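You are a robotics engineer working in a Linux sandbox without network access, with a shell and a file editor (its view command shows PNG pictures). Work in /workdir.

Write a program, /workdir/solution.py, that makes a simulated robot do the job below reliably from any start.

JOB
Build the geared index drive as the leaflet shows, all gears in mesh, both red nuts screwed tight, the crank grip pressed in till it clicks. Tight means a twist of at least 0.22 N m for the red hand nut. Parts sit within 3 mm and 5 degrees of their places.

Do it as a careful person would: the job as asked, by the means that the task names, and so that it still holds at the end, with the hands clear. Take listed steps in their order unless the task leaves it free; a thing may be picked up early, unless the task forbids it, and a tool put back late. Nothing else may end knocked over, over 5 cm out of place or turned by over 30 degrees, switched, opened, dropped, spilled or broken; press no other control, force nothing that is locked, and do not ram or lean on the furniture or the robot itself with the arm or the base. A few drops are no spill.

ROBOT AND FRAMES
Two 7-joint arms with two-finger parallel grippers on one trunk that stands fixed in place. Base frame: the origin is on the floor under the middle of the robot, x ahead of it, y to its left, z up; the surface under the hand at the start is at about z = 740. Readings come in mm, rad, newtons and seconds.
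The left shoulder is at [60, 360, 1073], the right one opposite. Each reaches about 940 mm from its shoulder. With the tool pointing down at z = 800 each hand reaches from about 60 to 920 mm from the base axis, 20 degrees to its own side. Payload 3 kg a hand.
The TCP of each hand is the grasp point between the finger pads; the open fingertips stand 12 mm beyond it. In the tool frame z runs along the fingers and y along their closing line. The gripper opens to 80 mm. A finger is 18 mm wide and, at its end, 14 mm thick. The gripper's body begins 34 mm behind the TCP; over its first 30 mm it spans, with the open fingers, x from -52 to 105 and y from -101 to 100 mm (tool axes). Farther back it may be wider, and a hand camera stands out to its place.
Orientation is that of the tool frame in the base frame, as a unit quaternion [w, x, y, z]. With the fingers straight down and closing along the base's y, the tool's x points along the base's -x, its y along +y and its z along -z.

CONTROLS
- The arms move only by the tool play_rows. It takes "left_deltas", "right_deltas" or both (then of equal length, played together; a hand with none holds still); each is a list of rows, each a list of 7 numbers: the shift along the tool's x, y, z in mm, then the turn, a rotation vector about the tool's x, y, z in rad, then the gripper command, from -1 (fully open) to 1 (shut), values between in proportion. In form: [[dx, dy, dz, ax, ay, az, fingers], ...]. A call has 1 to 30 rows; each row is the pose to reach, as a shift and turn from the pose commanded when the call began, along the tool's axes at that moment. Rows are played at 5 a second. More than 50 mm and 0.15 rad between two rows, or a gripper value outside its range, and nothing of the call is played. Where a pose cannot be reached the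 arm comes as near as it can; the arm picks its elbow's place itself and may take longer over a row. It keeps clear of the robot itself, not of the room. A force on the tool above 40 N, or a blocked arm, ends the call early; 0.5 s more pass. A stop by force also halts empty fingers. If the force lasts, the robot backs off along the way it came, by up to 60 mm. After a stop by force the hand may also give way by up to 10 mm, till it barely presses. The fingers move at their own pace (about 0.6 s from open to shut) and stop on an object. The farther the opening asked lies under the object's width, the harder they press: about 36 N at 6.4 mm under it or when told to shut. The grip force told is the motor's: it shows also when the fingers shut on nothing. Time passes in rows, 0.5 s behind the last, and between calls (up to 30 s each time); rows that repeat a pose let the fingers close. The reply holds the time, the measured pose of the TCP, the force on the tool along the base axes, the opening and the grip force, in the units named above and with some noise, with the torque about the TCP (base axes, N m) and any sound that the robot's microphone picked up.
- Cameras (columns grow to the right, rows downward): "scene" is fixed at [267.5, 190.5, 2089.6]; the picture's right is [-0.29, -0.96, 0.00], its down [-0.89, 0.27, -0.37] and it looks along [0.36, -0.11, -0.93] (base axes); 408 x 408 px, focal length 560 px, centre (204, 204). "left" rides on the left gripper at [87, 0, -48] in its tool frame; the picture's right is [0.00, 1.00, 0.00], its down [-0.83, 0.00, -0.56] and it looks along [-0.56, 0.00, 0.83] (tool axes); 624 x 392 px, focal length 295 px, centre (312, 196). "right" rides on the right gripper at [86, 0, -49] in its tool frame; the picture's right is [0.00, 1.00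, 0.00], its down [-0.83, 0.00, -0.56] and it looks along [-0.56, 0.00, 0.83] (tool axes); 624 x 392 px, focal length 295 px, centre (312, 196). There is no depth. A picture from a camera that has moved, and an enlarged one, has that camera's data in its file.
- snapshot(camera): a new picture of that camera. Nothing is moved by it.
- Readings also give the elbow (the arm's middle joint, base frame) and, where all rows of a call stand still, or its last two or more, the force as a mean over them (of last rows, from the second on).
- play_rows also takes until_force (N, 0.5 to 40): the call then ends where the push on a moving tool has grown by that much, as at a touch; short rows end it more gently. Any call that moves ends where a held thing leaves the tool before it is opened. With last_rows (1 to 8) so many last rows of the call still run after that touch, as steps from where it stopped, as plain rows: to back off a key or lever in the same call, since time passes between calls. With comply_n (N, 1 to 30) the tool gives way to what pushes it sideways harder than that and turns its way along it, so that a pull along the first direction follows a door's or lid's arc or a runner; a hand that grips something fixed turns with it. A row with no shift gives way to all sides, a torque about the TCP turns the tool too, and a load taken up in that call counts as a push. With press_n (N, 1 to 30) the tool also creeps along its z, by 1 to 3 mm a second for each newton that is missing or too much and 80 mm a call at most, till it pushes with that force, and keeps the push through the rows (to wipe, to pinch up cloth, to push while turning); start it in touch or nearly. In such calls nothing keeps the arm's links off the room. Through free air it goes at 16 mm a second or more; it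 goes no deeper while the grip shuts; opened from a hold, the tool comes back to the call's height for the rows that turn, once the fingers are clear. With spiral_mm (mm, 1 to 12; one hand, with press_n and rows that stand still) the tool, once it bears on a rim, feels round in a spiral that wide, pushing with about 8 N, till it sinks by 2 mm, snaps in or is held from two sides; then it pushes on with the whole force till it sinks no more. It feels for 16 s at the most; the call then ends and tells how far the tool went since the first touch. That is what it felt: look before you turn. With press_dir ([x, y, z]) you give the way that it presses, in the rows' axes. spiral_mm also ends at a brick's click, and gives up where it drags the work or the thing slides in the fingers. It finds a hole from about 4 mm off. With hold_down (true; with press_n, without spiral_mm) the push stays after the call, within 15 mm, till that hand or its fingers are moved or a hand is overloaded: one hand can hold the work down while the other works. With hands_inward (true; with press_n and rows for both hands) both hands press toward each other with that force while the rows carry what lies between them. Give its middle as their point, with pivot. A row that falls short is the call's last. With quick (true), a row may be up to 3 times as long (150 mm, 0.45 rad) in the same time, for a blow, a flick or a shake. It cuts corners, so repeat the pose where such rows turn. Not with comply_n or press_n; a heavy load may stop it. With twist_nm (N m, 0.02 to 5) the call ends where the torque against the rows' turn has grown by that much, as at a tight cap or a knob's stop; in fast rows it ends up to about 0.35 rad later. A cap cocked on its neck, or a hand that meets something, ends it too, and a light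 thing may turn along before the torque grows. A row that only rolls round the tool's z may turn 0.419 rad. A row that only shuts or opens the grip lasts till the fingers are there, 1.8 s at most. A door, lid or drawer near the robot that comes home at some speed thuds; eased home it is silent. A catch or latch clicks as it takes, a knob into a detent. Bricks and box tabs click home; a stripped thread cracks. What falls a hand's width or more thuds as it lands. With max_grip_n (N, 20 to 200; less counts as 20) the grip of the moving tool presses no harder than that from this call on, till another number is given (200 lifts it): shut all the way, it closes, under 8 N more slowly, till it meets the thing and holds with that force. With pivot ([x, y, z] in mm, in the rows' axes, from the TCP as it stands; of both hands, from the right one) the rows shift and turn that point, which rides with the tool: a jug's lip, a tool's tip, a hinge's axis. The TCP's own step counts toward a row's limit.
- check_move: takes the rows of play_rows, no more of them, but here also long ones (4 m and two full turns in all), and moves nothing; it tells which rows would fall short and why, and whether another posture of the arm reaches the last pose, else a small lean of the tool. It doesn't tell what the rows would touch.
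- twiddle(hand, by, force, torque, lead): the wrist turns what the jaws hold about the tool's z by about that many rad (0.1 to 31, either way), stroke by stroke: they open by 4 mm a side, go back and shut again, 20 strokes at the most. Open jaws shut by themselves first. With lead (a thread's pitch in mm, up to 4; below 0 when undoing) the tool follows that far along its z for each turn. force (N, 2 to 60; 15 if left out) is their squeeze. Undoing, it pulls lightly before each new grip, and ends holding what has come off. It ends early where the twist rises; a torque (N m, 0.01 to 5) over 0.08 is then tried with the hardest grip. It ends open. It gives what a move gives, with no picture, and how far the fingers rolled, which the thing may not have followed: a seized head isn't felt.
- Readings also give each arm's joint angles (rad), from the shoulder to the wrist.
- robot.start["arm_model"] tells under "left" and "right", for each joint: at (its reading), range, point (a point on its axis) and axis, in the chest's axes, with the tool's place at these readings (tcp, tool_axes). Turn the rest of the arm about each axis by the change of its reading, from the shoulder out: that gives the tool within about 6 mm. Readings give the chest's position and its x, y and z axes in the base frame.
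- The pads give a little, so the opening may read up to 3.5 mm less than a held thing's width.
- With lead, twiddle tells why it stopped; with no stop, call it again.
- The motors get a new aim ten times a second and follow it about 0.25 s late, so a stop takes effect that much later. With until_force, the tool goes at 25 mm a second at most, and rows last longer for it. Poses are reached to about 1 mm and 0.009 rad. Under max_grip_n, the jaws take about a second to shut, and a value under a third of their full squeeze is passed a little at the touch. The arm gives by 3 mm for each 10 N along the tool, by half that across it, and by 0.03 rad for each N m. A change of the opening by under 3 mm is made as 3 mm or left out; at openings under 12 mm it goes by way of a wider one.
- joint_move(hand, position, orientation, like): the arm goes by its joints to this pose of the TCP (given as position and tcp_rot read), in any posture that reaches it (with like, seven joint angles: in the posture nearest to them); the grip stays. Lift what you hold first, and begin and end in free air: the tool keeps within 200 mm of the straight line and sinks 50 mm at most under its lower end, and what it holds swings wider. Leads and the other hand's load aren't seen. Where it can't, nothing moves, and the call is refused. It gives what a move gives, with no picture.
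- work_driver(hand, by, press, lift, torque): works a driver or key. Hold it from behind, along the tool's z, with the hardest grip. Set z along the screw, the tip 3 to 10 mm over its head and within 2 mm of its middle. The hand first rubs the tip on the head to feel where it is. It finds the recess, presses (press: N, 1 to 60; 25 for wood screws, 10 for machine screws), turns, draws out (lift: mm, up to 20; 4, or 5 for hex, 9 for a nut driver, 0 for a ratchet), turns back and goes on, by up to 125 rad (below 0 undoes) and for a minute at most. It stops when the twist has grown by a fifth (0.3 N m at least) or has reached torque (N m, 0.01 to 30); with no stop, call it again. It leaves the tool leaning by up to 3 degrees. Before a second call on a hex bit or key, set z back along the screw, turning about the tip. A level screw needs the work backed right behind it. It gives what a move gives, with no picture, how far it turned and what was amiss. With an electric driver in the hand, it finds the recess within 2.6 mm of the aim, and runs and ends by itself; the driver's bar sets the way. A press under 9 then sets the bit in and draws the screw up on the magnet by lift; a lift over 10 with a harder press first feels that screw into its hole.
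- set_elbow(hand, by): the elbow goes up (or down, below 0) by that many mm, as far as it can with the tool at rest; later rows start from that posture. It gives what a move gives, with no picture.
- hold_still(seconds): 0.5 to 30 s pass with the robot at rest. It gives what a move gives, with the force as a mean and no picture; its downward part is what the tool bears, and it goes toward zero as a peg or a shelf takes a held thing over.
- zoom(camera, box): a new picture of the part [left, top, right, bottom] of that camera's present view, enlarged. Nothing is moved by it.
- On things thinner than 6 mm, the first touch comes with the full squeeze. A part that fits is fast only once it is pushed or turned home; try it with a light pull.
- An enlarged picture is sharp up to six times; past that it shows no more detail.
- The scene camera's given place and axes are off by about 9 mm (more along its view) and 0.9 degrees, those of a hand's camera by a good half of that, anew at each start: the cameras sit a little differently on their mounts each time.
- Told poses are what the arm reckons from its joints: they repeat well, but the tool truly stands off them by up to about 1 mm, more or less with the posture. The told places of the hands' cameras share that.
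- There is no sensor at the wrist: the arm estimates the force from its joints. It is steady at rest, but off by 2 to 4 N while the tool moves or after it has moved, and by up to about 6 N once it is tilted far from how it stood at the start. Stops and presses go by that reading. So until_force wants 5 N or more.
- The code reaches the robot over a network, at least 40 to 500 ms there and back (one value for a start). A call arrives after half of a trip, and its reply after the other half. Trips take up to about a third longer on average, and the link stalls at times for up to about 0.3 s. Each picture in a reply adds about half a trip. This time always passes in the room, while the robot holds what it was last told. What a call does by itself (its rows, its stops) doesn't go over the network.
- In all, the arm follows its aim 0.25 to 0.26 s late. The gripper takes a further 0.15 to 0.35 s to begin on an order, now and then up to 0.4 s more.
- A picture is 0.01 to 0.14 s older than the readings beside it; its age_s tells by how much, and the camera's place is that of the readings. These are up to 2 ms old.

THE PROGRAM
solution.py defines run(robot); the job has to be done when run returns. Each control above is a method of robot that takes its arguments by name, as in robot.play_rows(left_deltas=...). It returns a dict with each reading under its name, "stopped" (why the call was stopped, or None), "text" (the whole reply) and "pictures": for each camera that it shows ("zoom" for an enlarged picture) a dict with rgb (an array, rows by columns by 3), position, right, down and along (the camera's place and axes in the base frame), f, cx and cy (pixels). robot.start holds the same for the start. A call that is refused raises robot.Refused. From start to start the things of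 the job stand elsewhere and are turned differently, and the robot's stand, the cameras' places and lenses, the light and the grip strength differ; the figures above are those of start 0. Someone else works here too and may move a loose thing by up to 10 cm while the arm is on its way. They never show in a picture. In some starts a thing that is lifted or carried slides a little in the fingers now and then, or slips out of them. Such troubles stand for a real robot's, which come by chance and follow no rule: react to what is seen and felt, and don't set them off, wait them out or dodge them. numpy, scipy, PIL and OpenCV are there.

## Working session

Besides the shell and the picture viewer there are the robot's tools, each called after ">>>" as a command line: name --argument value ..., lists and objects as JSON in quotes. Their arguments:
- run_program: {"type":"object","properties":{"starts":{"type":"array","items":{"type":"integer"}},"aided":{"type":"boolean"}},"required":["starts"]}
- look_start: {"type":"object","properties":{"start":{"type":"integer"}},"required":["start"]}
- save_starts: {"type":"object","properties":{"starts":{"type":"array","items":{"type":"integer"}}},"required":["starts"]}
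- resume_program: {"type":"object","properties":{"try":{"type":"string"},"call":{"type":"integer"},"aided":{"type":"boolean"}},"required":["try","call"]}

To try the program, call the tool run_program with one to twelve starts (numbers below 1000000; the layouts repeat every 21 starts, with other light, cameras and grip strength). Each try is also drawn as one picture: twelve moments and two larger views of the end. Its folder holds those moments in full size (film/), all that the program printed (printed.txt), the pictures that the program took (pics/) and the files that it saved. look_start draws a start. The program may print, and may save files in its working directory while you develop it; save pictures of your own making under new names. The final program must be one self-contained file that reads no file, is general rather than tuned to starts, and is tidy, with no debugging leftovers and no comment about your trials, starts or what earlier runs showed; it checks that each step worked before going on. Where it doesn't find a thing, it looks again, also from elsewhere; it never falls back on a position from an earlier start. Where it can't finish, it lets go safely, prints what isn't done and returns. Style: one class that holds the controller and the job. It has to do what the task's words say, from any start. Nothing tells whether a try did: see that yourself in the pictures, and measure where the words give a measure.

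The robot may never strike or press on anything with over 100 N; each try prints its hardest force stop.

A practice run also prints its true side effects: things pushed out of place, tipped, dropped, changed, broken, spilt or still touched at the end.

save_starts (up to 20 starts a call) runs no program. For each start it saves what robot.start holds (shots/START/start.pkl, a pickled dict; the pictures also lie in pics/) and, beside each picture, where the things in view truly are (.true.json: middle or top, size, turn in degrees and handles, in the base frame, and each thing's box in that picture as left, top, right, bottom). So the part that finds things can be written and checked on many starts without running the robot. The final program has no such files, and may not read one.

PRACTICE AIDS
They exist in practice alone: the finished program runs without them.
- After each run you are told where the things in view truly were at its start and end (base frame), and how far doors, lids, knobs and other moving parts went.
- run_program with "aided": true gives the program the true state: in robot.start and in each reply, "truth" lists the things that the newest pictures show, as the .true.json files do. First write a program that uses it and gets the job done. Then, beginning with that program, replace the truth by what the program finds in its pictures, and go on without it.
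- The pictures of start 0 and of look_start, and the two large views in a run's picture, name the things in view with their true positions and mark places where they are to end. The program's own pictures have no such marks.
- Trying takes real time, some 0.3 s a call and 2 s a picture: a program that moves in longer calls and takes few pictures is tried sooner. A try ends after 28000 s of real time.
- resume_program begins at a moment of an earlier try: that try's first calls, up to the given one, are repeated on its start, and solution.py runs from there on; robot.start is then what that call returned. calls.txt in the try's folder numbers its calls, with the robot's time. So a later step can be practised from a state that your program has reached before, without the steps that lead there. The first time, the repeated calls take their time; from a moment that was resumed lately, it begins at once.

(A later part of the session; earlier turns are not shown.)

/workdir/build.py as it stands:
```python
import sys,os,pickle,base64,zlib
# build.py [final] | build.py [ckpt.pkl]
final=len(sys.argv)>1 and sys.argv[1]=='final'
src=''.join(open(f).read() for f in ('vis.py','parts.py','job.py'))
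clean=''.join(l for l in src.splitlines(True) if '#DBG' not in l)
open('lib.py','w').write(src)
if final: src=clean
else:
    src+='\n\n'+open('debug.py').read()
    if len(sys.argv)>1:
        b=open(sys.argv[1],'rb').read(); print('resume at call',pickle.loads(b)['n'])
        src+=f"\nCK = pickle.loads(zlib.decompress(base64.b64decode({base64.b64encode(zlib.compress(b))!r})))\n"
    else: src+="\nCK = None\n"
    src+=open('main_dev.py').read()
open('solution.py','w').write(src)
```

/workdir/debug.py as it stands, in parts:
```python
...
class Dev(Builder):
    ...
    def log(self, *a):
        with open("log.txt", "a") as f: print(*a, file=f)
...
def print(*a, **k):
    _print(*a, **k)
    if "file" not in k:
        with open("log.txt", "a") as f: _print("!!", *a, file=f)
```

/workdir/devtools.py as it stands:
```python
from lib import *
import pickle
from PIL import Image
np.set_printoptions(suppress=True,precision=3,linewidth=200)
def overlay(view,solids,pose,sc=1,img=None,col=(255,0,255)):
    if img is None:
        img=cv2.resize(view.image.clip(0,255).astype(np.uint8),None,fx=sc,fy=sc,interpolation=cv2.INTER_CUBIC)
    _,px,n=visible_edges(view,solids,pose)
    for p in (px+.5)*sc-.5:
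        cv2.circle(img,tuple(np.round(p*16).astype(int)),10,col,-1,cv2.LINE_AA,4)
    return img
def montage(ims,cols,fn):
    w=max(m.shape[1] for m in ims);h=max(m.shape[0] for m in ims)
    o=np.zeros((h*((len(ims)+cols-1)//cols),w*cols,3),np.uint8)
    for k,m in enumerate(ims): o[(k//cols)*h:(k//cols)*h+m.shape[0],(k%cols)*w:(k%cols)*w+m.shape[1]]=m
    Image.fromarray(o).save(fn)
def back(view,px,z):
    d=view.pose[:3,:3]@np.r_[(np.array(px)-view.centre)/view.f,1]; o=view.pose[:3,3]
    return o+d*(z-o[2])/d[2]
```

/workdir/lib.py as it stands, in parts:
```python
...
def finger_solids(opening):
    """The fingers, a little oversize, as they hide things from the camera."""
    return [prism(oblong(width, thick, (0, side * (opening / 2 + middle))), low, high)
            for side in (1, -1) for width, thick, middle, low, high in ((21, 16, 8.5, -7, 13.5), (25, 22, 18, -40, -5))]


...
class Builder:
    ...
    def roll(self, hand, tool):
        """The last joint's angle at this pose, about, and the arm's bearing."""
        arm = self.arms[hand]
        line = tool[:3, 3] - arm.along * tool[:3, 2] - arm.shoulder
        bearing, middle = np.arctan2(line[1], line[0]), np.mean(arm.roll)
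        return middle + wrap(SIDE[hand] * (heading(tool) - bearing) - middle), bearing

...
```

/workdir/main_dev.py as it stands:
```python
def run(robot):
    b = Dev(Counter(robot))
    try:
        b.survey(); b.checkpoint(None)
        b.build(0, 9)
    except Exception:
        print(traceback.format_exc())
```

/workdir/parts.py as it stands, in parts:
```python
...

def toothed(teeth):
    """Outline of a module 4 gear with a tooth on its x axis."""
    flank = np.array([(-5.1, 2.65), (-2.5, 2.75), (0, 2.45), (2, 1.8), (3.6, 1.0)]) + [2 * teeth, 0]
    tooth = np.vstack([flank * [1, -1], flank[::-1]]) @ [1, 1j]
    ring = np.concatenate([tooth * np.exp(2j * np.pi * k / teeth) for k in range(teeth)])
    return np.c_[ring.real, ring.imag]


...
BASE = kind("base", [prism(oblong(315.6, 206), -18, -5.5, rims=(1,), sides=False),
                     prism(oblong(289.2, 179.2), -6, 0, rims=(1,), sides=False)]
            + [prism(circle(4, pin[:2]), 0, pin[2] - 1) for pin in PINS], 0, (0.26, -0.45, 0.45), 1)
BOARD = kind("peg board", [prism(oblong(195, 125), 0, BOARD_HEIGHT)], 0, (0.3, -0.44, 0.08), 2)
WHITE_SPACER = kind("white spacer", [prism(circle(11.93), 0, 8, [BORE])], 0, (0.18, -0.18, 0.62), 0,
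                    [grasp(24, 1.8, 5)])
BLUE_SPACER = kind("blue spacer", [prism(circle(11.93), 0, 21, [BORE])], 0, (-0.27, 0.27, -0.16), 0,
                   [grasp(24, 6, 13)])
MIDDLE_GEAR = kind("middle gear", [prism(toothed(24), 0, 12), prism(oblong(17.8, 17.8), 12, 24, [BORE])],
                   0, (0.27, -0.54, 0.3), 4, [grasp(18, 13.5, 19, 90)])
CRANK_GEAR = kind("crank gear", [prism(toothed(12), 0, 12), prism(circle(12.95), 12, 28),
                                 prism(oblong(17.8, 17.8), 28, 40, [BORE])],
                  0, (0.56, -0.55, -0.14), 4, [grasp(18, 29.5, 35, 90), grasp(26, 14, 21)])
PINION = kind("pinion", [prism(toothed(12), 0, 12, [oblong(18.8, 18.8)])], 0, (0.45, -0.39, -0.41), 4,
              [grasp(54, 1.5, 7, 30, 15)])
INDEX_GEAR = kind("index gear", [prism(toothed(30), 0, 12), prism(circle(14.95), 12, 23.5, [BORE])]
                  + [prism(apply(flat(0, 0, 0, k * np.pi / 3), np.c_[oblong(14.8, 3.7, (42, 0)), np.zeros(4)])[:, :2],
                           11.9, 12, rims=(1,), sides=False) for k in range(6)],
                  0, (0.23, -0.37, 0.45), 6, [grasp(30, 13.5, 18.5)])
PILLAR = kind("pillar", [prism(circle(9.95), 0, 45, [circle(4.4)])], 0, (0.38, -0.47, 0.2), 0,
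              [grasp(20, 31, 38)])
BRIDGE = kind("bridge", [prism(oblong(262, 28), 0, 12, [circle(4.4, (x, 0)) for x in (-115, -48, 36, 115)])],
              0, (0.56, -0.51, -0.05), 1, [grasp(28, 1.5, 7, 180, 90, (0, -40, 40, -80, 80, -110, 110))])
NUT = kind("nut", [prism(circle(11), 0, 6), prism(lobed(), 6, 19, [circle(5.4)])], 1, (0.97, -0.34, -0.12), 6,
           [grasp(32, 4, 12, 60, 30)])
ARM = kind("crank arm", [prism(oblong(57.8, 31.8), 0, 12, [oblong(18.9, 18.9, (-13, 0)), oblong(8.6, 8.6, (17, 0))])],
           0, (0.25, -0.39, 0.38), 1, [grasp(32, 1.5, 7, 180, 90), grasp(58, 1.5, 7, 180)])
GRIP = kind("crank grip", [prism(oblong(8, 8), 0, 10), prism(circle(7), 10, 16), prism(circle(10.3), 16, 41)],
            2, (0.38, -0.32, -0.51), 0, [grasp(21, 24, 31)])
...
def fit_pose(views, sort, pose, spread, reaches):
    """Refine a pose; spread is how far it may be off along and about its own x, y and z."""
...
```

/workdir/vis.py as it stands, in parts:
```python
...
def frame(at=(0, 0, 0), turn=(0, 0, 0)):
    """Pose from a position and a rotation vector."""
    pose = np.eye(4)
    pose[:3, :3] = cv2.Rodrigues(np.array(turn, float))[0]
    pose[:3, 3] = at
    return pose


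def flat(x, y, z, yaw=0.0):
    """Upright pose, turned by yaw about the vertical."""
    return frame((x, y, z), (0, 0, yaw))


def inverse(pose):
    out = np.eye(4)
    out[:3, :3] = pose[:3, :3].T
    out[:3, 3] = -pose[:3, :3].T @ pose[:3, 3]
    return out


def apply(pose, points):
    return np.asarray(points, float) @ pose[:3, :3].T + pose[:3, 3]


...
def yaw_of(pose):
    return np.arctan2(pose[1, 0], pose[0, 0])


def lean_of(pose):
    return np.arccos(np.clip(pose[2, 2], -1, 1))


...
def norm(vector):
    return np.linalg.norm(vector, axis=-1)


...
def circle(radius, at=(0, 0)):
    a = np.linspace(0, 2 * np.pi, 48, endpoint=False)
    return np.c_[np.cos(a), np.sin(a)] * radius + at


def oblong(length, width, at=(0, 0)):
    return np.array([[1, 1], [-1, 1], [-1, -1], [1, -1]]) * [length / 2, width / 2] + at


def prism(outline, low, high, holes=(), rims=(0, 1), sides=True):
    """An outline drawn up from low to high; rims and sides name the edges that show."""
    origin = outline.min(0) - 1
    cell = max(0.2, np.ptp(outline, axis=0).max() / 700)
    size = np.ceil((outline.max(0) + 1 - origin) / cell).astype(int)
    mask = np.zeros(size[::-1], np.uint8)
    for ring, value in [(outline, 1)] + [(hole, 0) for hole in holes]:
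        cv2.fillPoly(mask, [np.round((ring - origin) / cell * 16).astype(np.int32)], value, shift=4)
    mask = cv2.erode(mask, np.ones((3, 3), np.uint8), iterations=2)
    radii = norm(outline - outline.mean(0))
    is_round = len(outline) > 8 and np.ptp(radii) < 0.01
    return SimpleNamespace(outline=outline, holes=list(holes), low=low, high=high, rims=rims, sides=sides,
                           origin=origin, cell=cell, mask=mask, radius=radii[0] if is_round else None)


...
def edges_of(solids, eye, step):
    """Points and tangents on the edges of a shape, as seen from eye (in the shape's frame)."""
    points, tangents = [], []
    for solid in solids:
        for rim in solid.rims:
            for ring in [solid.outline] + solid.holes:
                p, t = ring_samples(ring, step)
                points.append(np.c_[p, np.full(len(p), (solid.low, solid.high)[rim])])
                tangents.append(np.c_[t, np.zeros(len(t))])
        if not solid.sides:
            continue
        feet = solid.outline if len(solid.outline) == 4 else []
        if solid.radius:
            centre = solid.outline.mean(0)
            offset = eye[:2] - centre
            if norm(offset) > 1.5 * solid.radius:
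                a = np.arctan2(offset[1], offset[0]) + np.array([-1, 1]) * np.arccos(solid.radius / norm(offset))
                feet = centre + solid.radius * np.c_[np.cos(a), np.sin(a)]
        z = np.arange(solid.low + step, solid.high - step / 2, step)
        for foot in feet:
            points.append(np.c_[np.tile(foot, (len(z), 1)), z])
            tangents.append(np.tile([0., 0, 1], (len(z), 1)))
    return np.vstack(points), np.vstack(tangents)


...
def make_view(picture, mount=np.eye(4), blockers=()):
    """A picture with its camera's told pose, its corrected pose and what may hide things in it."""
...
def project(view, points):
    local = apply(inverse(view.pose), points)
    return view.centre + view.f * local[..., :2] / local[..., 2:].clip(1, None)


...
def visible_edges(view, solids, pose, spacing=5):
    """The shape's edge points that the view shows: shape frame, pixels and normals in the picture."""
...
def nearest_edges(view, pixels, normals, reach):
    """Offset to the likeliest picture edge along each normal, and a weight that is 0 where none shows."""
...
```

View /workdir/pics/a.png

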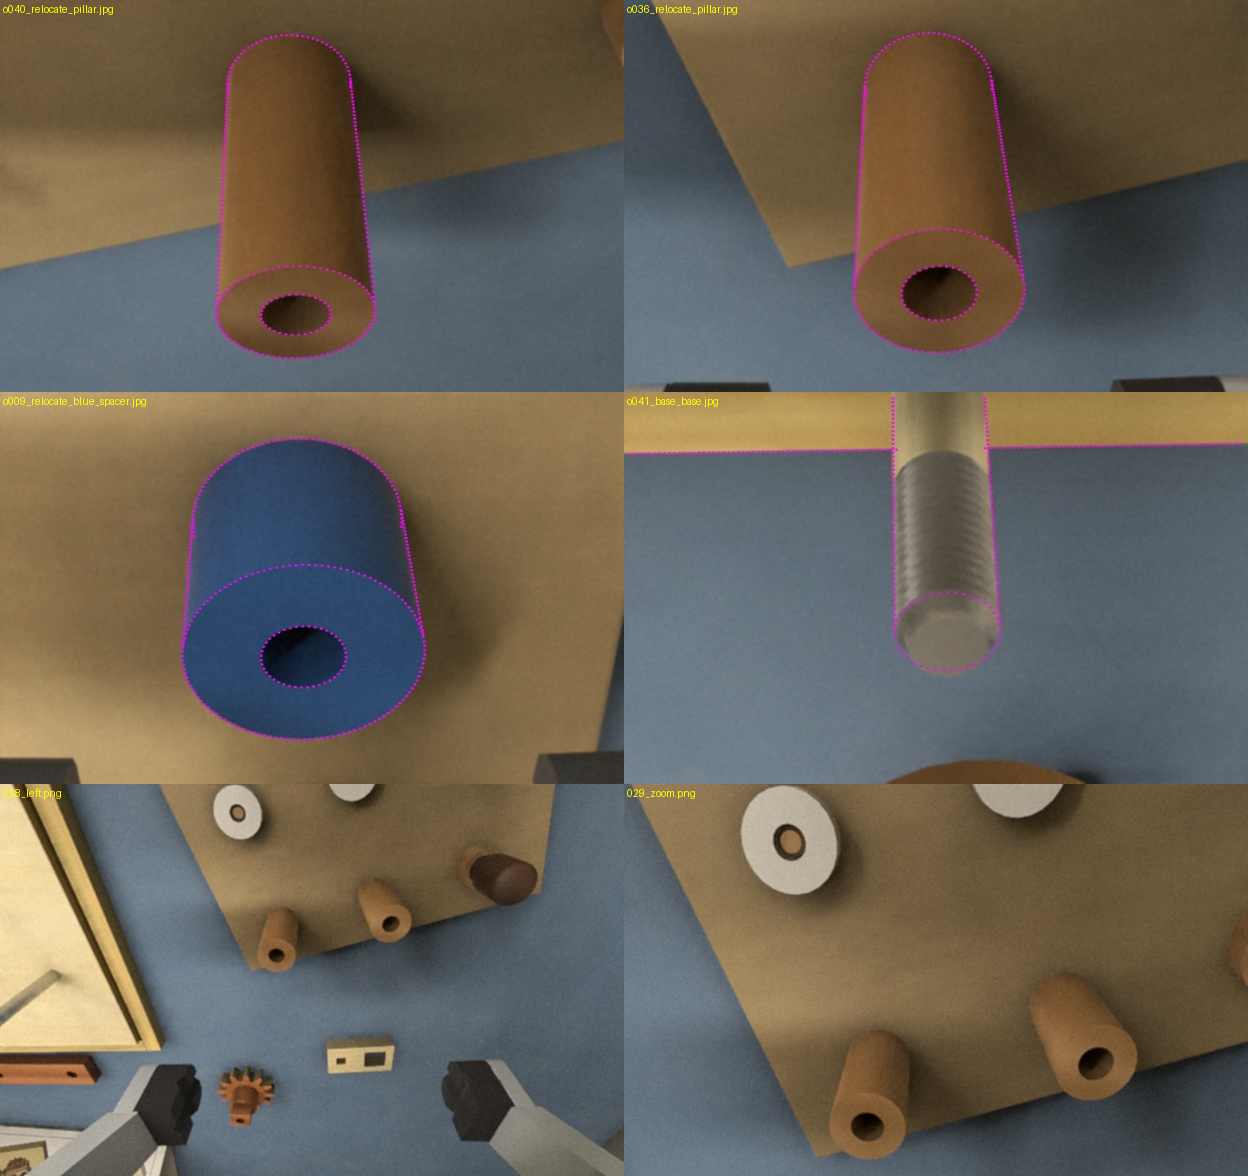

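```bash
cd /workdir && cat t5.py t6.py mont.py showlog.py | head -120; python3 - <<'E'
import pickle
L=pickle.load(open('runs/005_start0/log.pkl','rb'))
print(type(L),len(L))
for e in L:
    print(type(e), (e.keys() if hasattr(e,'keys') else [type(x) for x in e]))
    break
L=pickle.load(open('runs/004_start0/log.pkl','rb')); print(len(L))
print(pickle.load(open('cal0.pkl','rb')))
s=pickle.load(open('shots/0/start.pkl','rb')); print(s.keys())
E
```

```text
from devtools import *
import json,time
names={'short white spacer':WHITE_SPACER,'tall blue spacer':BLUE_SPACER,'middle gear':MIDDLE_GEAR,'crank gear':CRANK_GEAR,'walnut pinion':PINION,'marked index gear':INDEX_GEAR,'beech pillar':PILLAR,'cherry bridge':BRIDGE,'crank arm':ARM,'red hand nut':NUT,'crank grip':GRIP,'peg board':BOARD,'drive base':BASE}
cols={}
for i in range(12):
    s=pickle.load(open(f'shots/{i}/start.pkl','rb'))
    for h in ('left','right'):
        v=make_view(s['pictures'][h])
        for t in json.load(open(f'shots/{i}/pics/000_{h}.true.json'))['things']:
            if t['name'] not in names: print(t) if i<4 and h=='left' else 0; continue
            k=names[t['name']]
            P=flat(*t['centre'][:2],t['foot_top_z'][0]+(18 if k is BASE else 0),np.radians(t['yaw']))
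            if not in_sight(v,apply(P,k.cloud)).mean()>.9: continue
            best=None
            for dx in (-8,0,8):
              for dy in (-8,0,8):
                Q,sh=fit_pose([v],k,flat(dx,dy,0)@P,[8,8,3,0,0,.03],[5,3,2,1.5])
                if best is None or sh>best[1]: best=(Q,sh)
            top_likeness(v,k,best[0]); cols.setdefault(k.name,[]).append(np.r_[top_likeness.last,best[1]])
for k,c in cols.items():
    c=np.array(c); g=c[c[:,3]>np.median(c[:,3])-.15]; print(k,len(c),len(g),np.median(g,0),'sd',g.std(0),'min',g.min(0),'max',g.max(0))
from devtools import *
import json,time
exec(open('t5.py').read().split('cols={}')[0].split('\n',2)[2])
L=pickle.load(open('runs/004_start0/log.pkl','rb'))
g,M,B=pickle.load(open('cal0.pkl','rb'))
TR=json.load(open('shots/0/pics/000_scene.true.json'))['things']
for i,h in ((0,'left'),(0,'right')):
    s=pickle.load(open(f'shots/{i}/start.pkl','rb'))
    v=make_view(s['pictures'][h],M[h])
    for n,k in names.items():
        if k is BASE: continue
        ts=[t for t in TR if t['name']==n]
        t0=time.time(); F=find(v,k,ts[0]['foot_top_z'][0]-.4)
        print(h,n,round(time.time()-t0,1),end=': ')
        for m,P in F:
            t=min(ts,key=lambda t:norm(P[:2,3]-t['centre'][:2])); d=P[:3,3]-np.r_[t['centre'][:2],t['foot_top_z'][0]]
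            print(f"{m:.2f}", (d.round(1),round(np.degrees(wrap(yaw_of(P)-np.radians(t['yaw']),2*np.pi/k.folds))) if k.folds else '') if norm(d)<8 else ('FALSE',P[:2,3].round()),end=' | ')
        print()
import sys
from PIL import Image, ImageDraw
out=sys.argv[1]; cols=int(sys.argv[2]); sc=float(sys.argv[3]); fs=sys.argv[4:]
ims=[Image.open(f).convert('RGB') for f in fs]
ims=[m.resize((int(m.width*sc),int(m.height*sc)),Image.LANCZOS) if sc!=1 else m for m in ims]
w=max(m.width for m in ims);h=max(m.height for m in ims)
o=Image.new('RGB',(w*cols,h*((len(ims)+cols-1)//cols)))
for i,m in enumerate(ims):
    ImageDraw.Draw(m).text((3,3),fs[i].split('/')[-1],fill=(255,255,0))
    o.paste(m,((i%cols)*w,(i//cols)*h))
o.save(out)
import sys,pickle
from PIL import Image, ImageDraw
L=pickle.load(open(sys.argv[1],'rb')); out=sys.argv[2]; cols=int(sys.argv[3]); sc=float(sys.argv[4]); idx=eval(sys.argv[5])
ims=[Image.fromarray(L[i]['rgb']) for i in idx]
ims=[m.resize((int(m.width*sc),int(m.height*sc)),Image.LANCZOS) if sc!=1 else m for m in ims]
w=max(m.width for m in ims);h=max(m.height for m in ims)
o=Image.new('RGB',(w*cols,h*((len(ims)+cols-1)//cols)))
for k,(i,m) in enumerate(zip(idx,ims)):
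    ImageDraw.Draw(m).text((3,3),f"{i} {L[i]['tag']}",fill=(255,255,0))
    o.paste(m,((k%cols)*w,(k//cols)*h))
o.save(out)
<class 'list'> 9
<class 'dict'> dict_keys(['position', 'right', 'down', 'along', 'f', 'cx', 'cy', 'age_s', 'rgb', 'tag', 'hand', 'tcp', 'width', 'other'])
72
({'rimL': np.float64(315.55574718588656), 'rimW': np.float64(205.9870544497257), 'rimZ': np.float64(-5.422382309537665), 'plL': np.float64(289.1197060891244), 'plW': np.float64(179.0989407984201), 'X0': np.float64(-112.24685532776311), 'X1': np.float64(-45.152089778163656), 'X2': np.float64(38.874646694806266), 'X3': np.float64(117.9298616275997), 'Y0': np.float64(20.252081142956488), 'Y1': np.float64(20.218141235443372), 'Y2': np.float64(20.200975885492326), 'Y3': np.float64(20.22939798521005), 'X4': np.float64(-81.22358236205203), 'Y4': np.float64(-42.15279228713889), 'H0': np.float64(71.93987907036015), 'H1': np.float64(51.68597437045953), 'H2': np.float64(51.5596056103357), 'H3': np.float64(71.98464691377691), 'H4': np.float64(43.78091976822128), 'z': np.float64(757.5656161778116)}, {'left': array([[ 9.99915159e-01, -1.13350190e-02,  6.41818088e-03,
        -3.58788783e+00],
       [ 1.13429741e-02,  9.99934941e-01, -1.20443252e-03,
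         8.20262715e+00],
       [-6.40411106e-03,  1.27713160e-03,  9.99978678e-01,
         2.94152373e+00],
       [ 0.00000000e+00,  0.00000000e+00,  0.00000000e+00,
         1.00000000e+00]]), 'right': array([[ 9.99988905e-01,  2.59745468e-03,  3.92988013e-03,
        -4.65446879e+00],
       [-2.58681826e-03,  9.99992984e-01, -2.70921505e-03,
        -2.76365286e+00],
       [-3.93688962e-03,  2.69901911e-03,  9.99988608e-01,
        -6.45019079e+00],
       [ 0.00000000e+00,  0.00000000e+00,  0.00000000e+00,
         1.00000000e+00]])}, {'left': array([[ 6.69748826e-04,  9.99999776e-01,  0.00000000e+00,
         7.29095543e+02],
       [-9.99999776e-01,  6.69748826e-04,  0.00000000e+00,
         6.96431132e+01],
       [ 0.00000000e+00,  0.00000000e+00,  1.00000000e+00,
         7.57565616e+02],
       [ 0.00000000e+00,  0.00000000e+00,  0.00000000e+00,
         1.00000000e+00]]), 'right': array([[ 1.11543979e-03,  9.99999378e-01,  0.00000000e+00,
         7.28843935e+02],
       [-9.99999378e-01,  1.11543979e-03,  0.00000000e+00,
         6.97855584e+01],
       [ 0.00000000e+00,  0.00000000e+00,  1.00000000e+00,
         7.57565616e+02],
       [ 0.00000000e+00,  0.00000000e+00,  0.00000000e+00,
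         1.00000000e+00]])})
dict_keys(['stopped', 'text', 'clock', 'left_position', 'left_tcp_rot', 'left_contact_force', 'left_moment', 'left_gripper_width', 'left_finger_force', 'left_joint angles', 'left_elbow', 'right_position', 'right_tcp_rot', 'right_contact_force', 'right_moment', 'right_gripper_width', 'right_finger_force', 'right_joint angles', 'right_elbow', 'chest position', 'chest axes', 'pictures', 'arm_model'])
```

```bash
cd /workdir && head -60 runs/006_start0/log.txt | cut -c1-230; cat >> devtools.py <<'E'
SORTS={k.name:k for k in (BASE,BOARD,WHITE_SPACER,BLUE_SPACER,MIDDLE_GEAR,CRANK_GEAR,PINION,INDEX_GEAR,PILLAR,BRIDGE,NUT,ARM,GRIP)}
def load_obs(fn):
    d=pickle.load(open(fn,'rb')); vs=[]
    for w in d['views']:
        v=SimpleNamespace(**w); v.image=cv2.imdecode(w['image'],1).astype(np.float32); v.blockers=[]; vs.append(v)
    d['views']=vs; d['sort']=SORTS[d['sort']]
    return d
def P(a): return f"<{a[0,3]:.2f} {a[1,3]:.2f} {a[2,3]:.2f} yaw {np.degrees(yaw_of(a)):.2f} lean {np.degrees(lean_of(a)):.2f}>"
E
python3 build.py; cat > t7.py <<'E'
from devtools import *
L=pickle.load(open('runs/005_start0/log.pkl','rb'))
g,M,B=pickle.load(open('cal0.pkl','rb'))
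ims=[]
for e in L[-2:]:
    v=make_view(e,M[e['hand']])
    p,s=fit_pose([v],NUT,flat(764.5,-174,739.6,np.radians(-60)),(2,2,1,0,0,.05),(3,2,1,.6))
    print(e['tag'],P(p),s)
    ims.append(overlay(v,NUT.solids,p,2))
montage(ims[1:],1,'pics/a.png')
E
python3 t7.py
```

```text
[3 4s]  base 0.64 <716.7 69.9 758.3 yaw -89.3 lean 1.6>
[5 8s]  base 0.61 <711.0 76.2 768.6 yaw -89.0 lean 0.9>
[7 15s]  base 0.52 <711.1 66.0 762.4 yaw -89.9 lean 1.3>
[9 21s]  base 0.95 <721.9 74.4 756.2 yaw -89.6 lean 0.7>
[12 30s]  calibration view 0.97 <735.5 73.5 754.2 yaw -90.2 lean 0.2>
[14 33s]  calibration view 0.46 <729.8 73.7 757.9 yaw -89.5 lean 1.3>
[16 36s]  calibration view 0.93 <735.2 66.5 752.9 yaw -90.2 lean 0.3>
[18 41s]  calibration view 0.91 <727.2 77.0 754.2 yaw -90.3 lean 0.2>
[20 44s]  calibration view 0.86 <723.1 68.8 751.2 yaw -90.2 lean 0.2>
[22 46s]  calibration view 0.96 <721.7 70.0 754.3 yaw -90.2 lean 0.1>
[24 51s]  calibration view 0.95 <731.5 75.5 752.3 yaw -90.1 lean 0.2>
[24 51s]  mount [-4.03 -3.08 -5.88  0.27  0.13  0.13  4.66  7.15 -1.17 -1.02] 0.15 0.35
[31 61s]  calibration view 0.97 <720.7 71.5 755.5 yaw -89.6 lean 0.7>
[33 63s]  calibration view 0.49 <738.6 71.2 752.0 yaw -89.8 lean 0.5>
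[35 66s]  calibration view 0.96 <723.4 63.6 756.9 yaw -89.6 lean 0.6>
[37 71s]  calibration view 0.91 <728.9 78.0 755.8 yaw -89.6 lean 0.8>
[39 74s]  calibration view 0.90 <736.9 72.4 759.5 yaw -89.3 lean 0.4>
[41 76s]  calibration view 0.94 <737.6 72.5 755.4 yaw -89.6 lean 0.6>
[43 81s]  calibration view 0.92 <722.9 75.7 758.6 yaw -89.5 lean 0.6>
[43 81s]  mount [-3.39  8.07  3.86  0.21  0.54  1.26  0.02  0.18 -0.22  0.28] 0.19 0.44
[51 91s]  spot white spacer [((0.88), ([655., 320., 748.])), ((0.87), ([638., 378., 748.])), ((0.83), ([654., 321., 748.])), ((0.76), ([637., 378., 748.])), ((0.44), ([ 925., -114.,  748.])), ((0.11), ([739., 337., 747.])), ((0.11
[51 91s]  spot blue spacer [((0.88), ([620., 436., 748.])), ((0.0), ([634., 377., 747.])), ((0.0), ([651., 322., 747.])), ((0.0), ([646., 308., 747.])), ((0.0), ([630., 363., 748.])), ((0.0), ([742., 368., 748.])), ((0.0), ([731.,
[51 91s]  spot middle gear [((0.9), ([ 642., -157.,  741.])), ((0.83), ([ 643., -158.,  740.])), ((0.82), ([ 643., -158.,  741.]))]
[51 91s]  spot crank gear [((0.86), ([894., 292., 738.])), ((0.8), ([895., 293., 738.])), ((0.77), ([894., 292., 738.])), ((0.71), ([894., 292., 739.])), ((0.3), ([ 647., -308.,  739.]))]
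[51 91s]  spot pinion [((0.79), ([ 647., -308.,  738.]))]
[51 91s]  spot index gear [((0.93), ([ 793., -333.,  741.])), ((0.91), ([ 794., -333.,  741.]))]
[51 91s]  spot pillar [((0.96), ([717., 339., 748.])), ((0.69), ([716., 339., 748.])), ((0.64), ([699., 397., 748.])), ((0.45), ([ 983., -149.,  748.])), ((0.41), ([960.,  48., 748.])), ((0.34), ([882., 296., 747.])), ((0.32), ([8
[51 91s]  spot bridge [((0.97), ([860.,  22., 739.])), ((0.94), ([860.,  23., 738.])), ((0.9), ([860.,  22., 738.])), ((0.78), ([859.,  33., 738.])), ((0.77), ([857.,   2., 739.])), ((0.69), ([861., 100., 738.])), ((0.66), ([859.,
[51 91s]  spot nut [((0.67), ([ 764., -174.,  739.])), ((0.57), ([ 763., -174.,  738.])), ((0.55), ([ 825., -178.,  739.])), ((0.54), ([ 826., -179.,  739.])), ((0.52), ([ 826., -178.,  738.])), ((0.49), ([ 763., -173.,  739.])), 
[51 91s]  spot crank arm [((0.91), ([848., 401., 739.])), ((0.9), ([847., 400., 739.])), ((0.87), ([847., 401., 740.])), ((0.56), ([1026.,  105.,  739.]))]
[51 91s]  spot crank grip [((0.57), ([682., 454., 748.])), ((0.42), ([991.,  33., 749.])), ((0.35), ([1128.,  -52.,  749.])), ((0.34), ([ 920., -119.,  749.])), ((0.18), ([885., 283., 749.])), ((0.15), ([875., 275., 748.])), ((0.1
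[51 91s]  spot peg board [((0.74), ([667., 390., 738.])), ((0.62), ([ 993., -140.,  738.])), ((0.48), ([1005.,  -67.,  738.])), ((0.46), ([ 974., -126.,  739.]))]
[51 91s]  leaflet [[1170.0, 209.0], [985.0, 160.0], [980.0, 110.0], [970.0, 60.0], [960.0, 10.0], [955.0, -40.0], [946.0, -90.0], [940.0, -140.0], [931.0, -190.0], [942.0, -240.0]] bench (515, -586, 687, 1290)
[51 91s]  CHECKPOINT 0 real 144s
[51 91s]  direct white spacer 6.98 left 0 -0.00
[53 124s] o001 relocate white spacer 0.95 <653.9 320.7 748.5 yaw 0.0 lean 0.0>
[60 132s]  gripped 21.70 36.40 [0.3, 0.9, 0.1]
[64 138s] o002 base 0.78 <729.7 69.8 756.4 yaw -90.1 lean 0.1>
[66 140s] o003 hold white spacer 0.86 <748.5 114.0 824.6 yaw -29.9 lean 1.0> moved [ 0.35 -0.99  0.61] [-0.01  0.78 -0.  ] width 21.70
[72 146s]  lined up [-0.51  0.08 54.84] [ 0.16 -0.15 -0.06] short 8
[73 151s]  lowered [-0.21 -0.12  7.94] None [1.3, 1.7, 0.2] [-0.2, 0.02, 0.03]
[76 154s] o004 fitted white spacer 0.90 <749.7 114.7 757.6 yaw -30.0 lean 0.0> local <-45.0 19.8 1.2 yaw 60.1 lean 0.0>
[76 154s]  CHECKPOINT 1 real 210s
[76 154s]  direct white spacer 4.52 left 0 -15.00
[78 159s] o005 relocate white spacer 0.94 <636.8 378.1 748.5 yaw 0.0 lean 0.0>
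[85 167s]  gripped 22.40 35.80 [0.8, -0.1, -0.1]
[89 171s] o006 base 0.78 <729.3 69.9 756.2 yaw -90.1 lean 0.0>
[91 173s] o007 hold white spacer 0.88 <687.7 151.3 818.3 yaw 0.2 lean 0.4> moved [0.02 0.08 0.56] [-0.05  0.36  0.  ] width 22.40
[97 179s]  lined up [-0.34 -0.35 47.21] [-0.05 -0.22  0.05] short 0
[98 184s]  lowered [ 0.26 -0.15  0.51] None [0.7, 2.0, 1.6] [-0.19, 0.02, 0.07]
[101 187s] o008 fitted white spacer 0.92 <687.0 150.8 757.7 yaw 0.1 lean 0.0> local <-80.9 -42.3 1.5 yaw 90.2 lean 0.0>
[101 187s]  CHECKPOINT 2 real 252s
[101 187s]  direct blue spacer 3.79 left 0 15.00
[103 191s] o009 relocate blue spacer 0.96 <619.8 435.7 747.8 yaw 0.0 lean 0.0>
[110 199s]  gripped 23.40 36.50 [0.4, 0.2, 0.3]
[114 205s] o010 base 0.87 <729.4 69.7 756.3 yaw -90.1 lean 0.1>
[116 208s] o011 hold blue spacer 0.89 <750.8 30.2 825.4 yaw -44.8 lean 0.1> moved [-0.77 -0.13  0.57] [-0.12 -0.15 -0.  ] width 23.40
[122 214s]  lined up [ 0.12 -0.38 54.56] [ 0.06  0.12 -0.48] short 4
[123 219s]  lowered [ 0.52 -0.48  4.56] None [0.4, 0.7, -0.5] [-0.2, 0.12, 0.09]
[126 222s] o012 fitted blue spacer 0.96 <749.6 30.1 756.3 yaw -45.5 lean 0.0> local <39.6 20.1 -0.0 yaw 44.5 lean 0.0>
 <765.73 -173.37 739.79 yaw -59.54 lean 0.00> 0.59375
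nut <767.41 -173.27 738.38 yaw -58.53 lean 0.00> 0.5157572
```

View /workdir/pics/a.png

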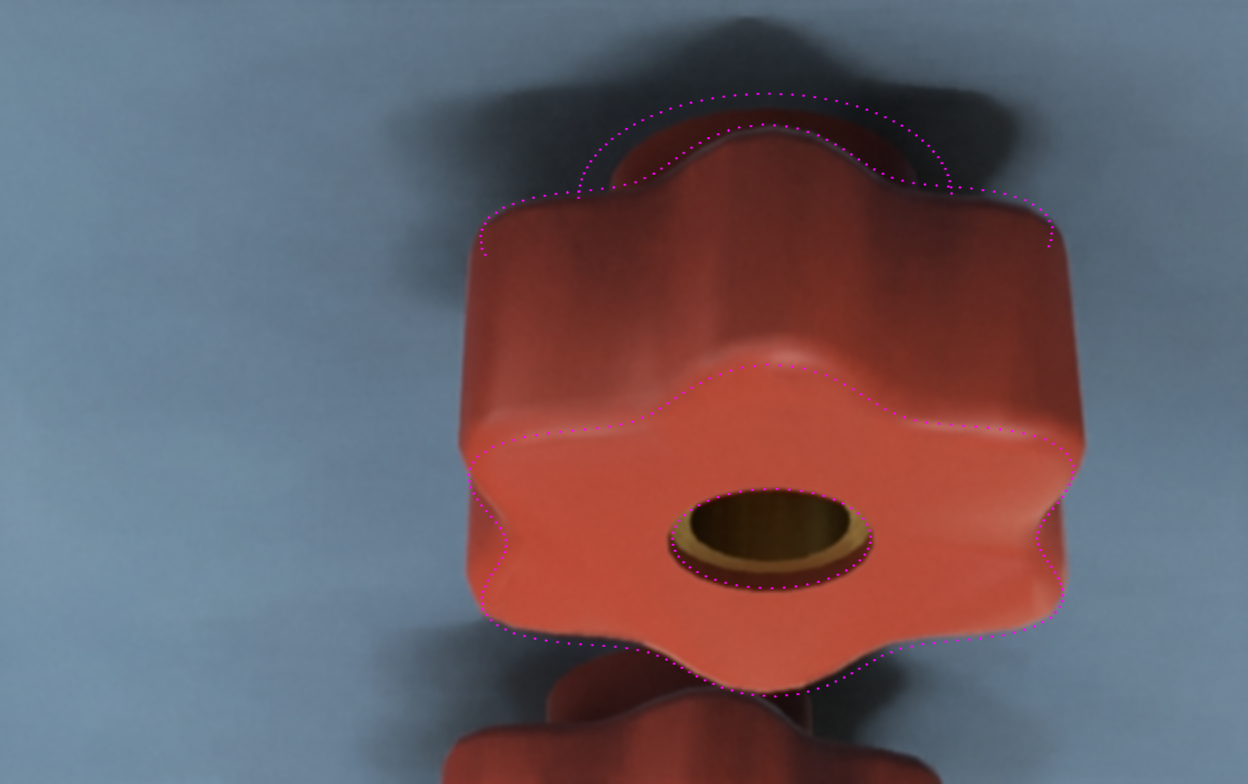

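```bash
cd /workdir && python3 - <<'E'
import re
s=open('vis.py').read()
s=s.replace('''    radii = norm(outline - outline.mean(0))
    is_round = len(outline) > 8 and np.ptp(radii) < 0.01
    return SimpleNamespace(outline=outline, holes=list(holes), low=low, high=high, rims=rims, sides=sides,
                           origin=origin, cell=cell, mask=mask, radius=radii[0] if is_round else None)
''','''    return SimpleNamespace(outline=outline, holes=list(holes), low=low, high=high, rims=rims, sides=sides,
                           origin=origin, cell=cell, mask=mask)
''')
s=s.replace('''        feet = solid.outline if len(solid.outline) == 4 else []
        if solid.radius:
            centre = solid.outline.mean(0)
            offset = eye[:2] - centre
            if norm(offset) > 1.5 * solid.radius:
                a = np.arctan2(offset[1], offset[0]) + np.array([-1, 1]) * np.arccos(solid.radius / norm(offset))
                feet = centre + solid.radius * np.c_[np.cos(a), np.sin(a)]
''','''        feet = solid.outline
        if len(feet) > 4:
            sides, rays = np.roll(feet, -1, 0) - feet, eye[:2] - feet
            facing = sides[:, 0] * rays[:, 1] > sides[:, 1] * rays[:, 0]
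            feet = feet[facing != np.roll(facing, 1)]
''')
open('vis.py','w').write(s)
s=open('parts.py').read()
s=s.replace("prism(toothed(24), 0, 12)","gear(24)").replace("prism(toothed(12), 0, 12, [oblong(18.8, 18.8)])","gear(12, [oblong(18.8, 18.8)])").replace("prism(toothed(12), 0, 12)","gear(12)").replace("prism(toothed(30), 0, 12)","gear(30)")
s=s.replace('''def toothed(teeth):
    """Outline of a module 4 gear with a tooth on its x axis."""''','''def gear(teeth, holes=()):
    """A module 4 gear wheel with a tooth on its x axis."""''').replace("    return np.c_[ring.real, ring.imag]\n","    return prism(np.c_[ring.real, ring.imag], 0, 12, holes, sides=False)\n")
open('parts.py','w').write(s)
E
python3 build.py; cat >> devtools.py <<'E'
def fit_shape(make, p0, sp, obs, reaches=(3,2,1,.6,.5), pose_sp=(1,1,.15,0,0,.03)):
    """obs: list of (views, pose). make(p)->solids with a constant number of edge samples locally"""
    p=np.array(p0,float); sp=np.array(sp,float); poses=[o[1].copy() for o in obs]; ps=np.array(pose_sp,float)
    X=np.zeros((len(obs),6)); z=np.zeros(len(p))
    for reach in reaches:
        rows=[];ms=[];ws=[];sc=[]
        sol=make(p); alt=[make(p+d) for d in np.diag(np.full(len(p),.05))]
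        for k,(vs,P0) in enumerate(obs):
            pose=P0@frame(X[k,:3]*ps[:3],X[k,3:]*ps[3:])
            for v in vs:
                pts,px,n=visible_edges(v,sol,pose)
                if len(pts)<8: continue
                eye=apply(inverse(pose),v.pose[:3,3]); per=v.f/np.median(apply(inverse(v.pose),apply(pose,pts))[:,2])
                w=int(np.clip(round(reach*per),2,60)); off,wt=nearest_edges(v,px,n,w)
                J=np.zeros((len(pts),len(p)+6*len(obs)))
                from scipy.spatial import cKDTree
                for j,a in enumerate(alt):
                    q,_=edges_of(a,eye,0.03); i=cKDTree(q).query(pts)[1]
                    q0,_=edges_of(sol,eye,0.03); i0=cKDTree(q0).query(pts)[1]
                    J[:,j]=((project(v,apply(pose,q[i]))-project(v,apply(pose,q0[i0])))*n).sum(1)/.05*sp[j]
                for j in range(6):
                    d=np.zeros(6); d[j]=1e-3*ps[j]
                    J[:,len(p)+6*k+j]=((project(v,apply(pose@frame(d[:3],d[3:]),pts))-px)*n).sum(1)*1e3
                rows.append(J);ms.append(off);ws.append(wt);sc.append(np.full(len(pts),.3*w))
        J=np.vstack(rows);m=np.concatenate(ms);wt=np.concatenate(ws);s=np.concatenate(sc)
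        cur=np.r_[z,X.ravel()]; st=np.zeros(J.shape[1])
        for _ in range(6):
            w=wt/(1+((m-J@st)/s)**2)**2/(2*s)**2
            st=np.linalg.solve((J.T*w)@J+np.eye(len(st)),J.T@(w*m)-cur)
        cur+=st; z=cur[:len(p)]; X=cur[len(p):].reshape(-1,6); p=np.array(p0)+z*sp
        print(reach,p.round(2),np.mean((np.abs(m-J@st)<1.6*s)*np.minimum(1,2*wt)).round(2))
    return p,[o[1]@frame(X[k,:3]*ps[:3],X[k,3:]*ps[3:]) for k,o in enumerate(obs)]
E
cat > t7.py <<'E'
from devtools import *
L=pickle.load(open('runs/005_start0/log.pkl','rb'))
g,M,B=pickle.load(open('cal0.pkl','rb'))
def lob(r,a,b):
    t=np.linspace(0,2*np.pi,72,endpoint=False); return np.c_[np.cos(t),np.sin(t)]*(r+a*np.cos(6*t)+b*np.cos(12*t))[:,None]
def make(p): return [prism(circle(p[0]),0,p[1],rims=(0,)),prism(lob(p[2],p[3],p[4]),p[1],p[5]),prism(circle(p[6]+1),p[5]-1,p[7],[circle(p[6])],rims=(),sides=False), prism(circle(p[6]),p[7]-.1,p[7],rims=(1,),sides=False)]
vs=[make_view(e,M[e['hand']]) for e in L[-2:]]
obs=[(vs,flat(765,-173.5,739.7,np.radians(-59)))]
L4=pickle.load(open('runs/004_start0/log.pkl','rb'))
print([(i,e['tag']) for i,e in enumerate(L4) if 'nut' in str(e['tag'])])
p,Q=fit_shape(make,(9,5,16.2,1.8,0,18.5,5.4,19),(1,1,.5,.5,.2,.5,.3,.05),obs,(1.5,1,1,.6,.5,.4,.3))
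print([P(q) for q in Q])
montage([overlay(vs[1],make(p),Q[0],2)],1,'pics/a.png')
E
python3 t7.py
```

```text
[(60, 'walnut pinion'), (61, 'walnut pinion'), (62, 'walnut pinion'), (63, 'walnut pinion'), (68, 'red hand nut'), (69, 'red hand nut'), (70, 'red hand nut'), (71, 'red hand nut')]
1.5 [ 9.13  5.29 16.37  1.99 -0.02 18.4   5.44 19.  ] 0.8
1 [ 9.13  5.28 16.38  2.01 -0.   18.41  5.47 19.  ] 0.77
1 [ 9.13  5.25 16.39  2.01  0.01 18.4   5.46 19.  ] 0.78
0.6 [ 9.13  5.26 16.39  2.03  0.03 18.41  5.47 19.  ] 0.73
0.5 [ 9.13  5.26 16.37  2.04  0.04 18.43  5.48 19.  ] 0.69
0.4 [ 9.13  5.22 16.36  2.06  0.05 18.43  5.48 19.01] 0.66
0.3 [ 9.13  5.23 16.37  2.06  0.04 18.43  5.48 19.01] 0.61
['<764.83 -173.42 739.71 yaw -59.83 lean 0.00>']
```

View /workdir/pics/a.png

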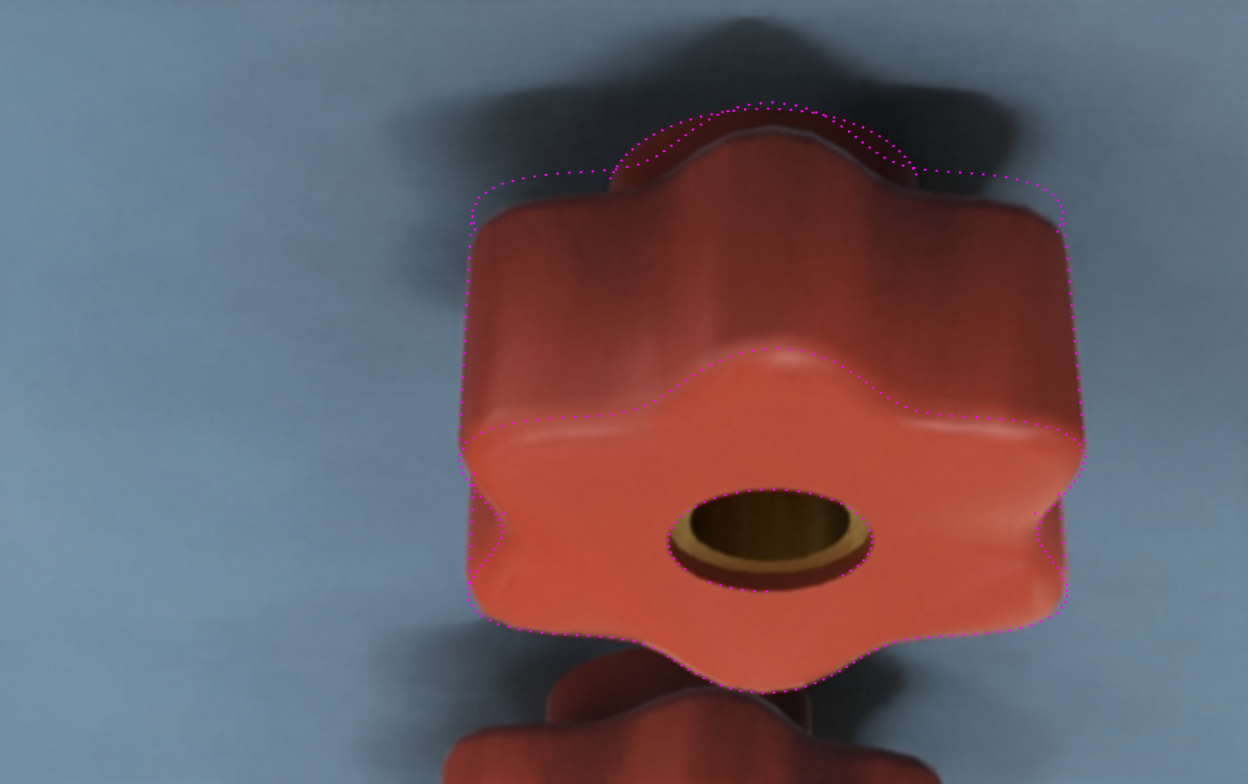

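```bash
cd /workdir && python3 - <<'E'
s=open('t7.py').read()
s=s.replace("(9,5,16.2,1.8,0,18.5,5.4,19)","(9.1,7.4,16.38,2.03,0,18.4,5.48,19)")
open('t7.py','w').write(s)
E
python3 t7.py; cat > t8.py <<'E'
from devtools import *
import glob
for fn in sorted(glob.glob('runs/006_start0/o*.pkl')):
    d=load_obs(fn)
    if d['tag']!='base': continue
    st=d['state']
    out=[]
    for vs in ([d['views'][1]],d['views']):
        for v in vs:
            v.blockers=[(finger_solids(20),v.tool)]
        p,s=fit_pose(vs,BASE,d['pose'],(2,2,2,.001,.001,.005),(2,1.5,1,.7)); out.append(P(p)+f" {s:.2f}")
    k=SimpleNamespace(solids=BASE.solids[1:],folds=1)
    p,s=fit_pose(vs,k,d['pose'],(2,2,2,.001,.001,.005),(2,1.5,1,.7)); out.append(P(p)+f" {s:.2f}")
    k=SimpleNamespace(solids=BASE.solids[2:],folds=1)
    p,s=fit_pose(vs,k,d['pose'],(2,2,2,.001,.001,.005),(2,1.5,1,.7)); out.append(P(p)+f" {s:.2f}")
    print(fn[-8:-4],*out)
E
python3 t8.py; python3 mont.py pics/b.png 2 1 runs/006_start0/o002_base_base.jpg runs/006_start0/o006_base_base.jpg runs/006_start0/o014_base_base.jpg runs/006_start0/o037_base_base.jpg
```

```text
[(60, 'walnut pinion'), (61, 'walnut pinion'), (62, 'walnut pinion'), (63, 'walnut pinion'), (68, 'red hand nut'), (69, 'red hand nut'), (70, 'red hand nut'), (71, 'red hand nut')]
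1.5 [ 9.1   6.81 16.43  2.   -0.02 18.38  5.48 19.  ] 0.9
1 [ 9.1   6.65 16.45  1.96 -0.02 18.37  5.48 19.  ] 0.88
1 [ 9.1   6.65 16.47  1.95 -0.02 18.36  5.48 19.  ] 0.88
0.6 [ 9.1   6.65 16.48  1.95 -0.01 18.37  5.48 19.01] 0.85
0.5 [ 9.11  6.64 16.48  1.95 -0.   18.37  5.48 19.01] 0.82
0.4 [ 9.1   6.61 16.47  1.96  0.01 18.38  5.48 19.01] 0.77
0.3 [ 9.1   6.59 16.45  1.98  0.04 18.4   5.48 19.01] 0.7
['<764.80 -173.43 739.71 yaw -59.85 lean 0.00>']
o002 <729.75 69.80 756.36 yaw -90.09 lean 0.08> 0.74 <729.74 69.76 756.41 yaw -90.08 lean 0.09> 0.76 <729.69 69.73 756.83 yaw -90.11 lean 0.11> 0.79 <729.75 69.77 757.01 yaw -90.08 lean 0.05> 0.86
o006 <729.25 69.90 756.18 yaw -90.05 lean 0.04> 0.77 <729.26 69.91 756.17 yaw -90.05 lean 0.03> 0.77 <728.94 70.02 757.46 yaw -90.02 lean 0.03> 0.74 <729.59 69.75 756.83 yaw -90.12 lean 0.00> 0.91
o010 <729.50 69.76 756.36 yaw -90.07 lean 0.11> 0.83 <729.48 69.69 756.36 yaw -90.06 lean 0.11> 0.82 <729.48 69.70 756.50 yaw -90.09 lean 0.12> 0.83 <729.60 69.58 756.70 yaw -90.00 lean 0.06> 0.86
o014 <729.06 68.52 756.34 yaw -90.14 lean 0.04> 0.42 <729.10 69.35 756.39 yaw -90.14 lean 0.05> 0.55 <729.09 69.39 756.57 yaw -90.16 lean 0.04> 0.54 <729.06 69.47 756.84 yaw -90.19 lean 0.03> 0.57
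o020 <729.11 69.65 756.71 yaw -90.04 lean 0.03> 0.63 <729.13 69.68 756.70 yaw -90.05 lean 0.03> 0.67 <729.12 69.68 756.64 yaw -90.03 lean 0.03> 0.63 <729.36 69.77 756.76 yaw -90.02 lean 0.02> 0.62
o027 <729.09 69.96 755.95 yaw -90.11 lean 0.02> 0.53 <729.05 69.85 756.02 yaw -90.07 lean 0.05> 0.52 <729.24 69.63 756.77 yaw -89.94 lean 0.05> 0.52 <729.11 69.79 756.90 yaw -89.97 lean 0.01> 0.48
o032 <729.13 70.44 756.79 yaw -90.18 lean 0.02> 0.65 <729.10 70.54 756.81 yaw -90.21 lean 0.04> 0.70 <729.08 70.53 756.86 yaw -90.22 lean 0.05> 0.73 <729.12 70.54 757.11 yaw -90.20 lean 0.03> 0.75
o037 <729.29 69.72 757.12 yaw -90.00 lean 0.05> 0.57 <729.31 69.95 756.73 yaw -89.94 lean 0.13> 0.55 <729.30 69.95 756.45 yaw -90.07 lean 0.12> 0.54 <729.34 70.00 756.83 yaw -90.00 lean 0.09> 0.52
o041 <729.37 69.55 756.65 yaw -89.93 lean 0.06> 0.90 <729.04 69.76 756.86 yaw -89.90 lean 0.12> 0.91 <729.02 69.67 756.87 yaw -89.91 lean 0.09> 0.85 <729.06 69.60 756.35 yaw -89.94 lean 0.07> 0.78
```

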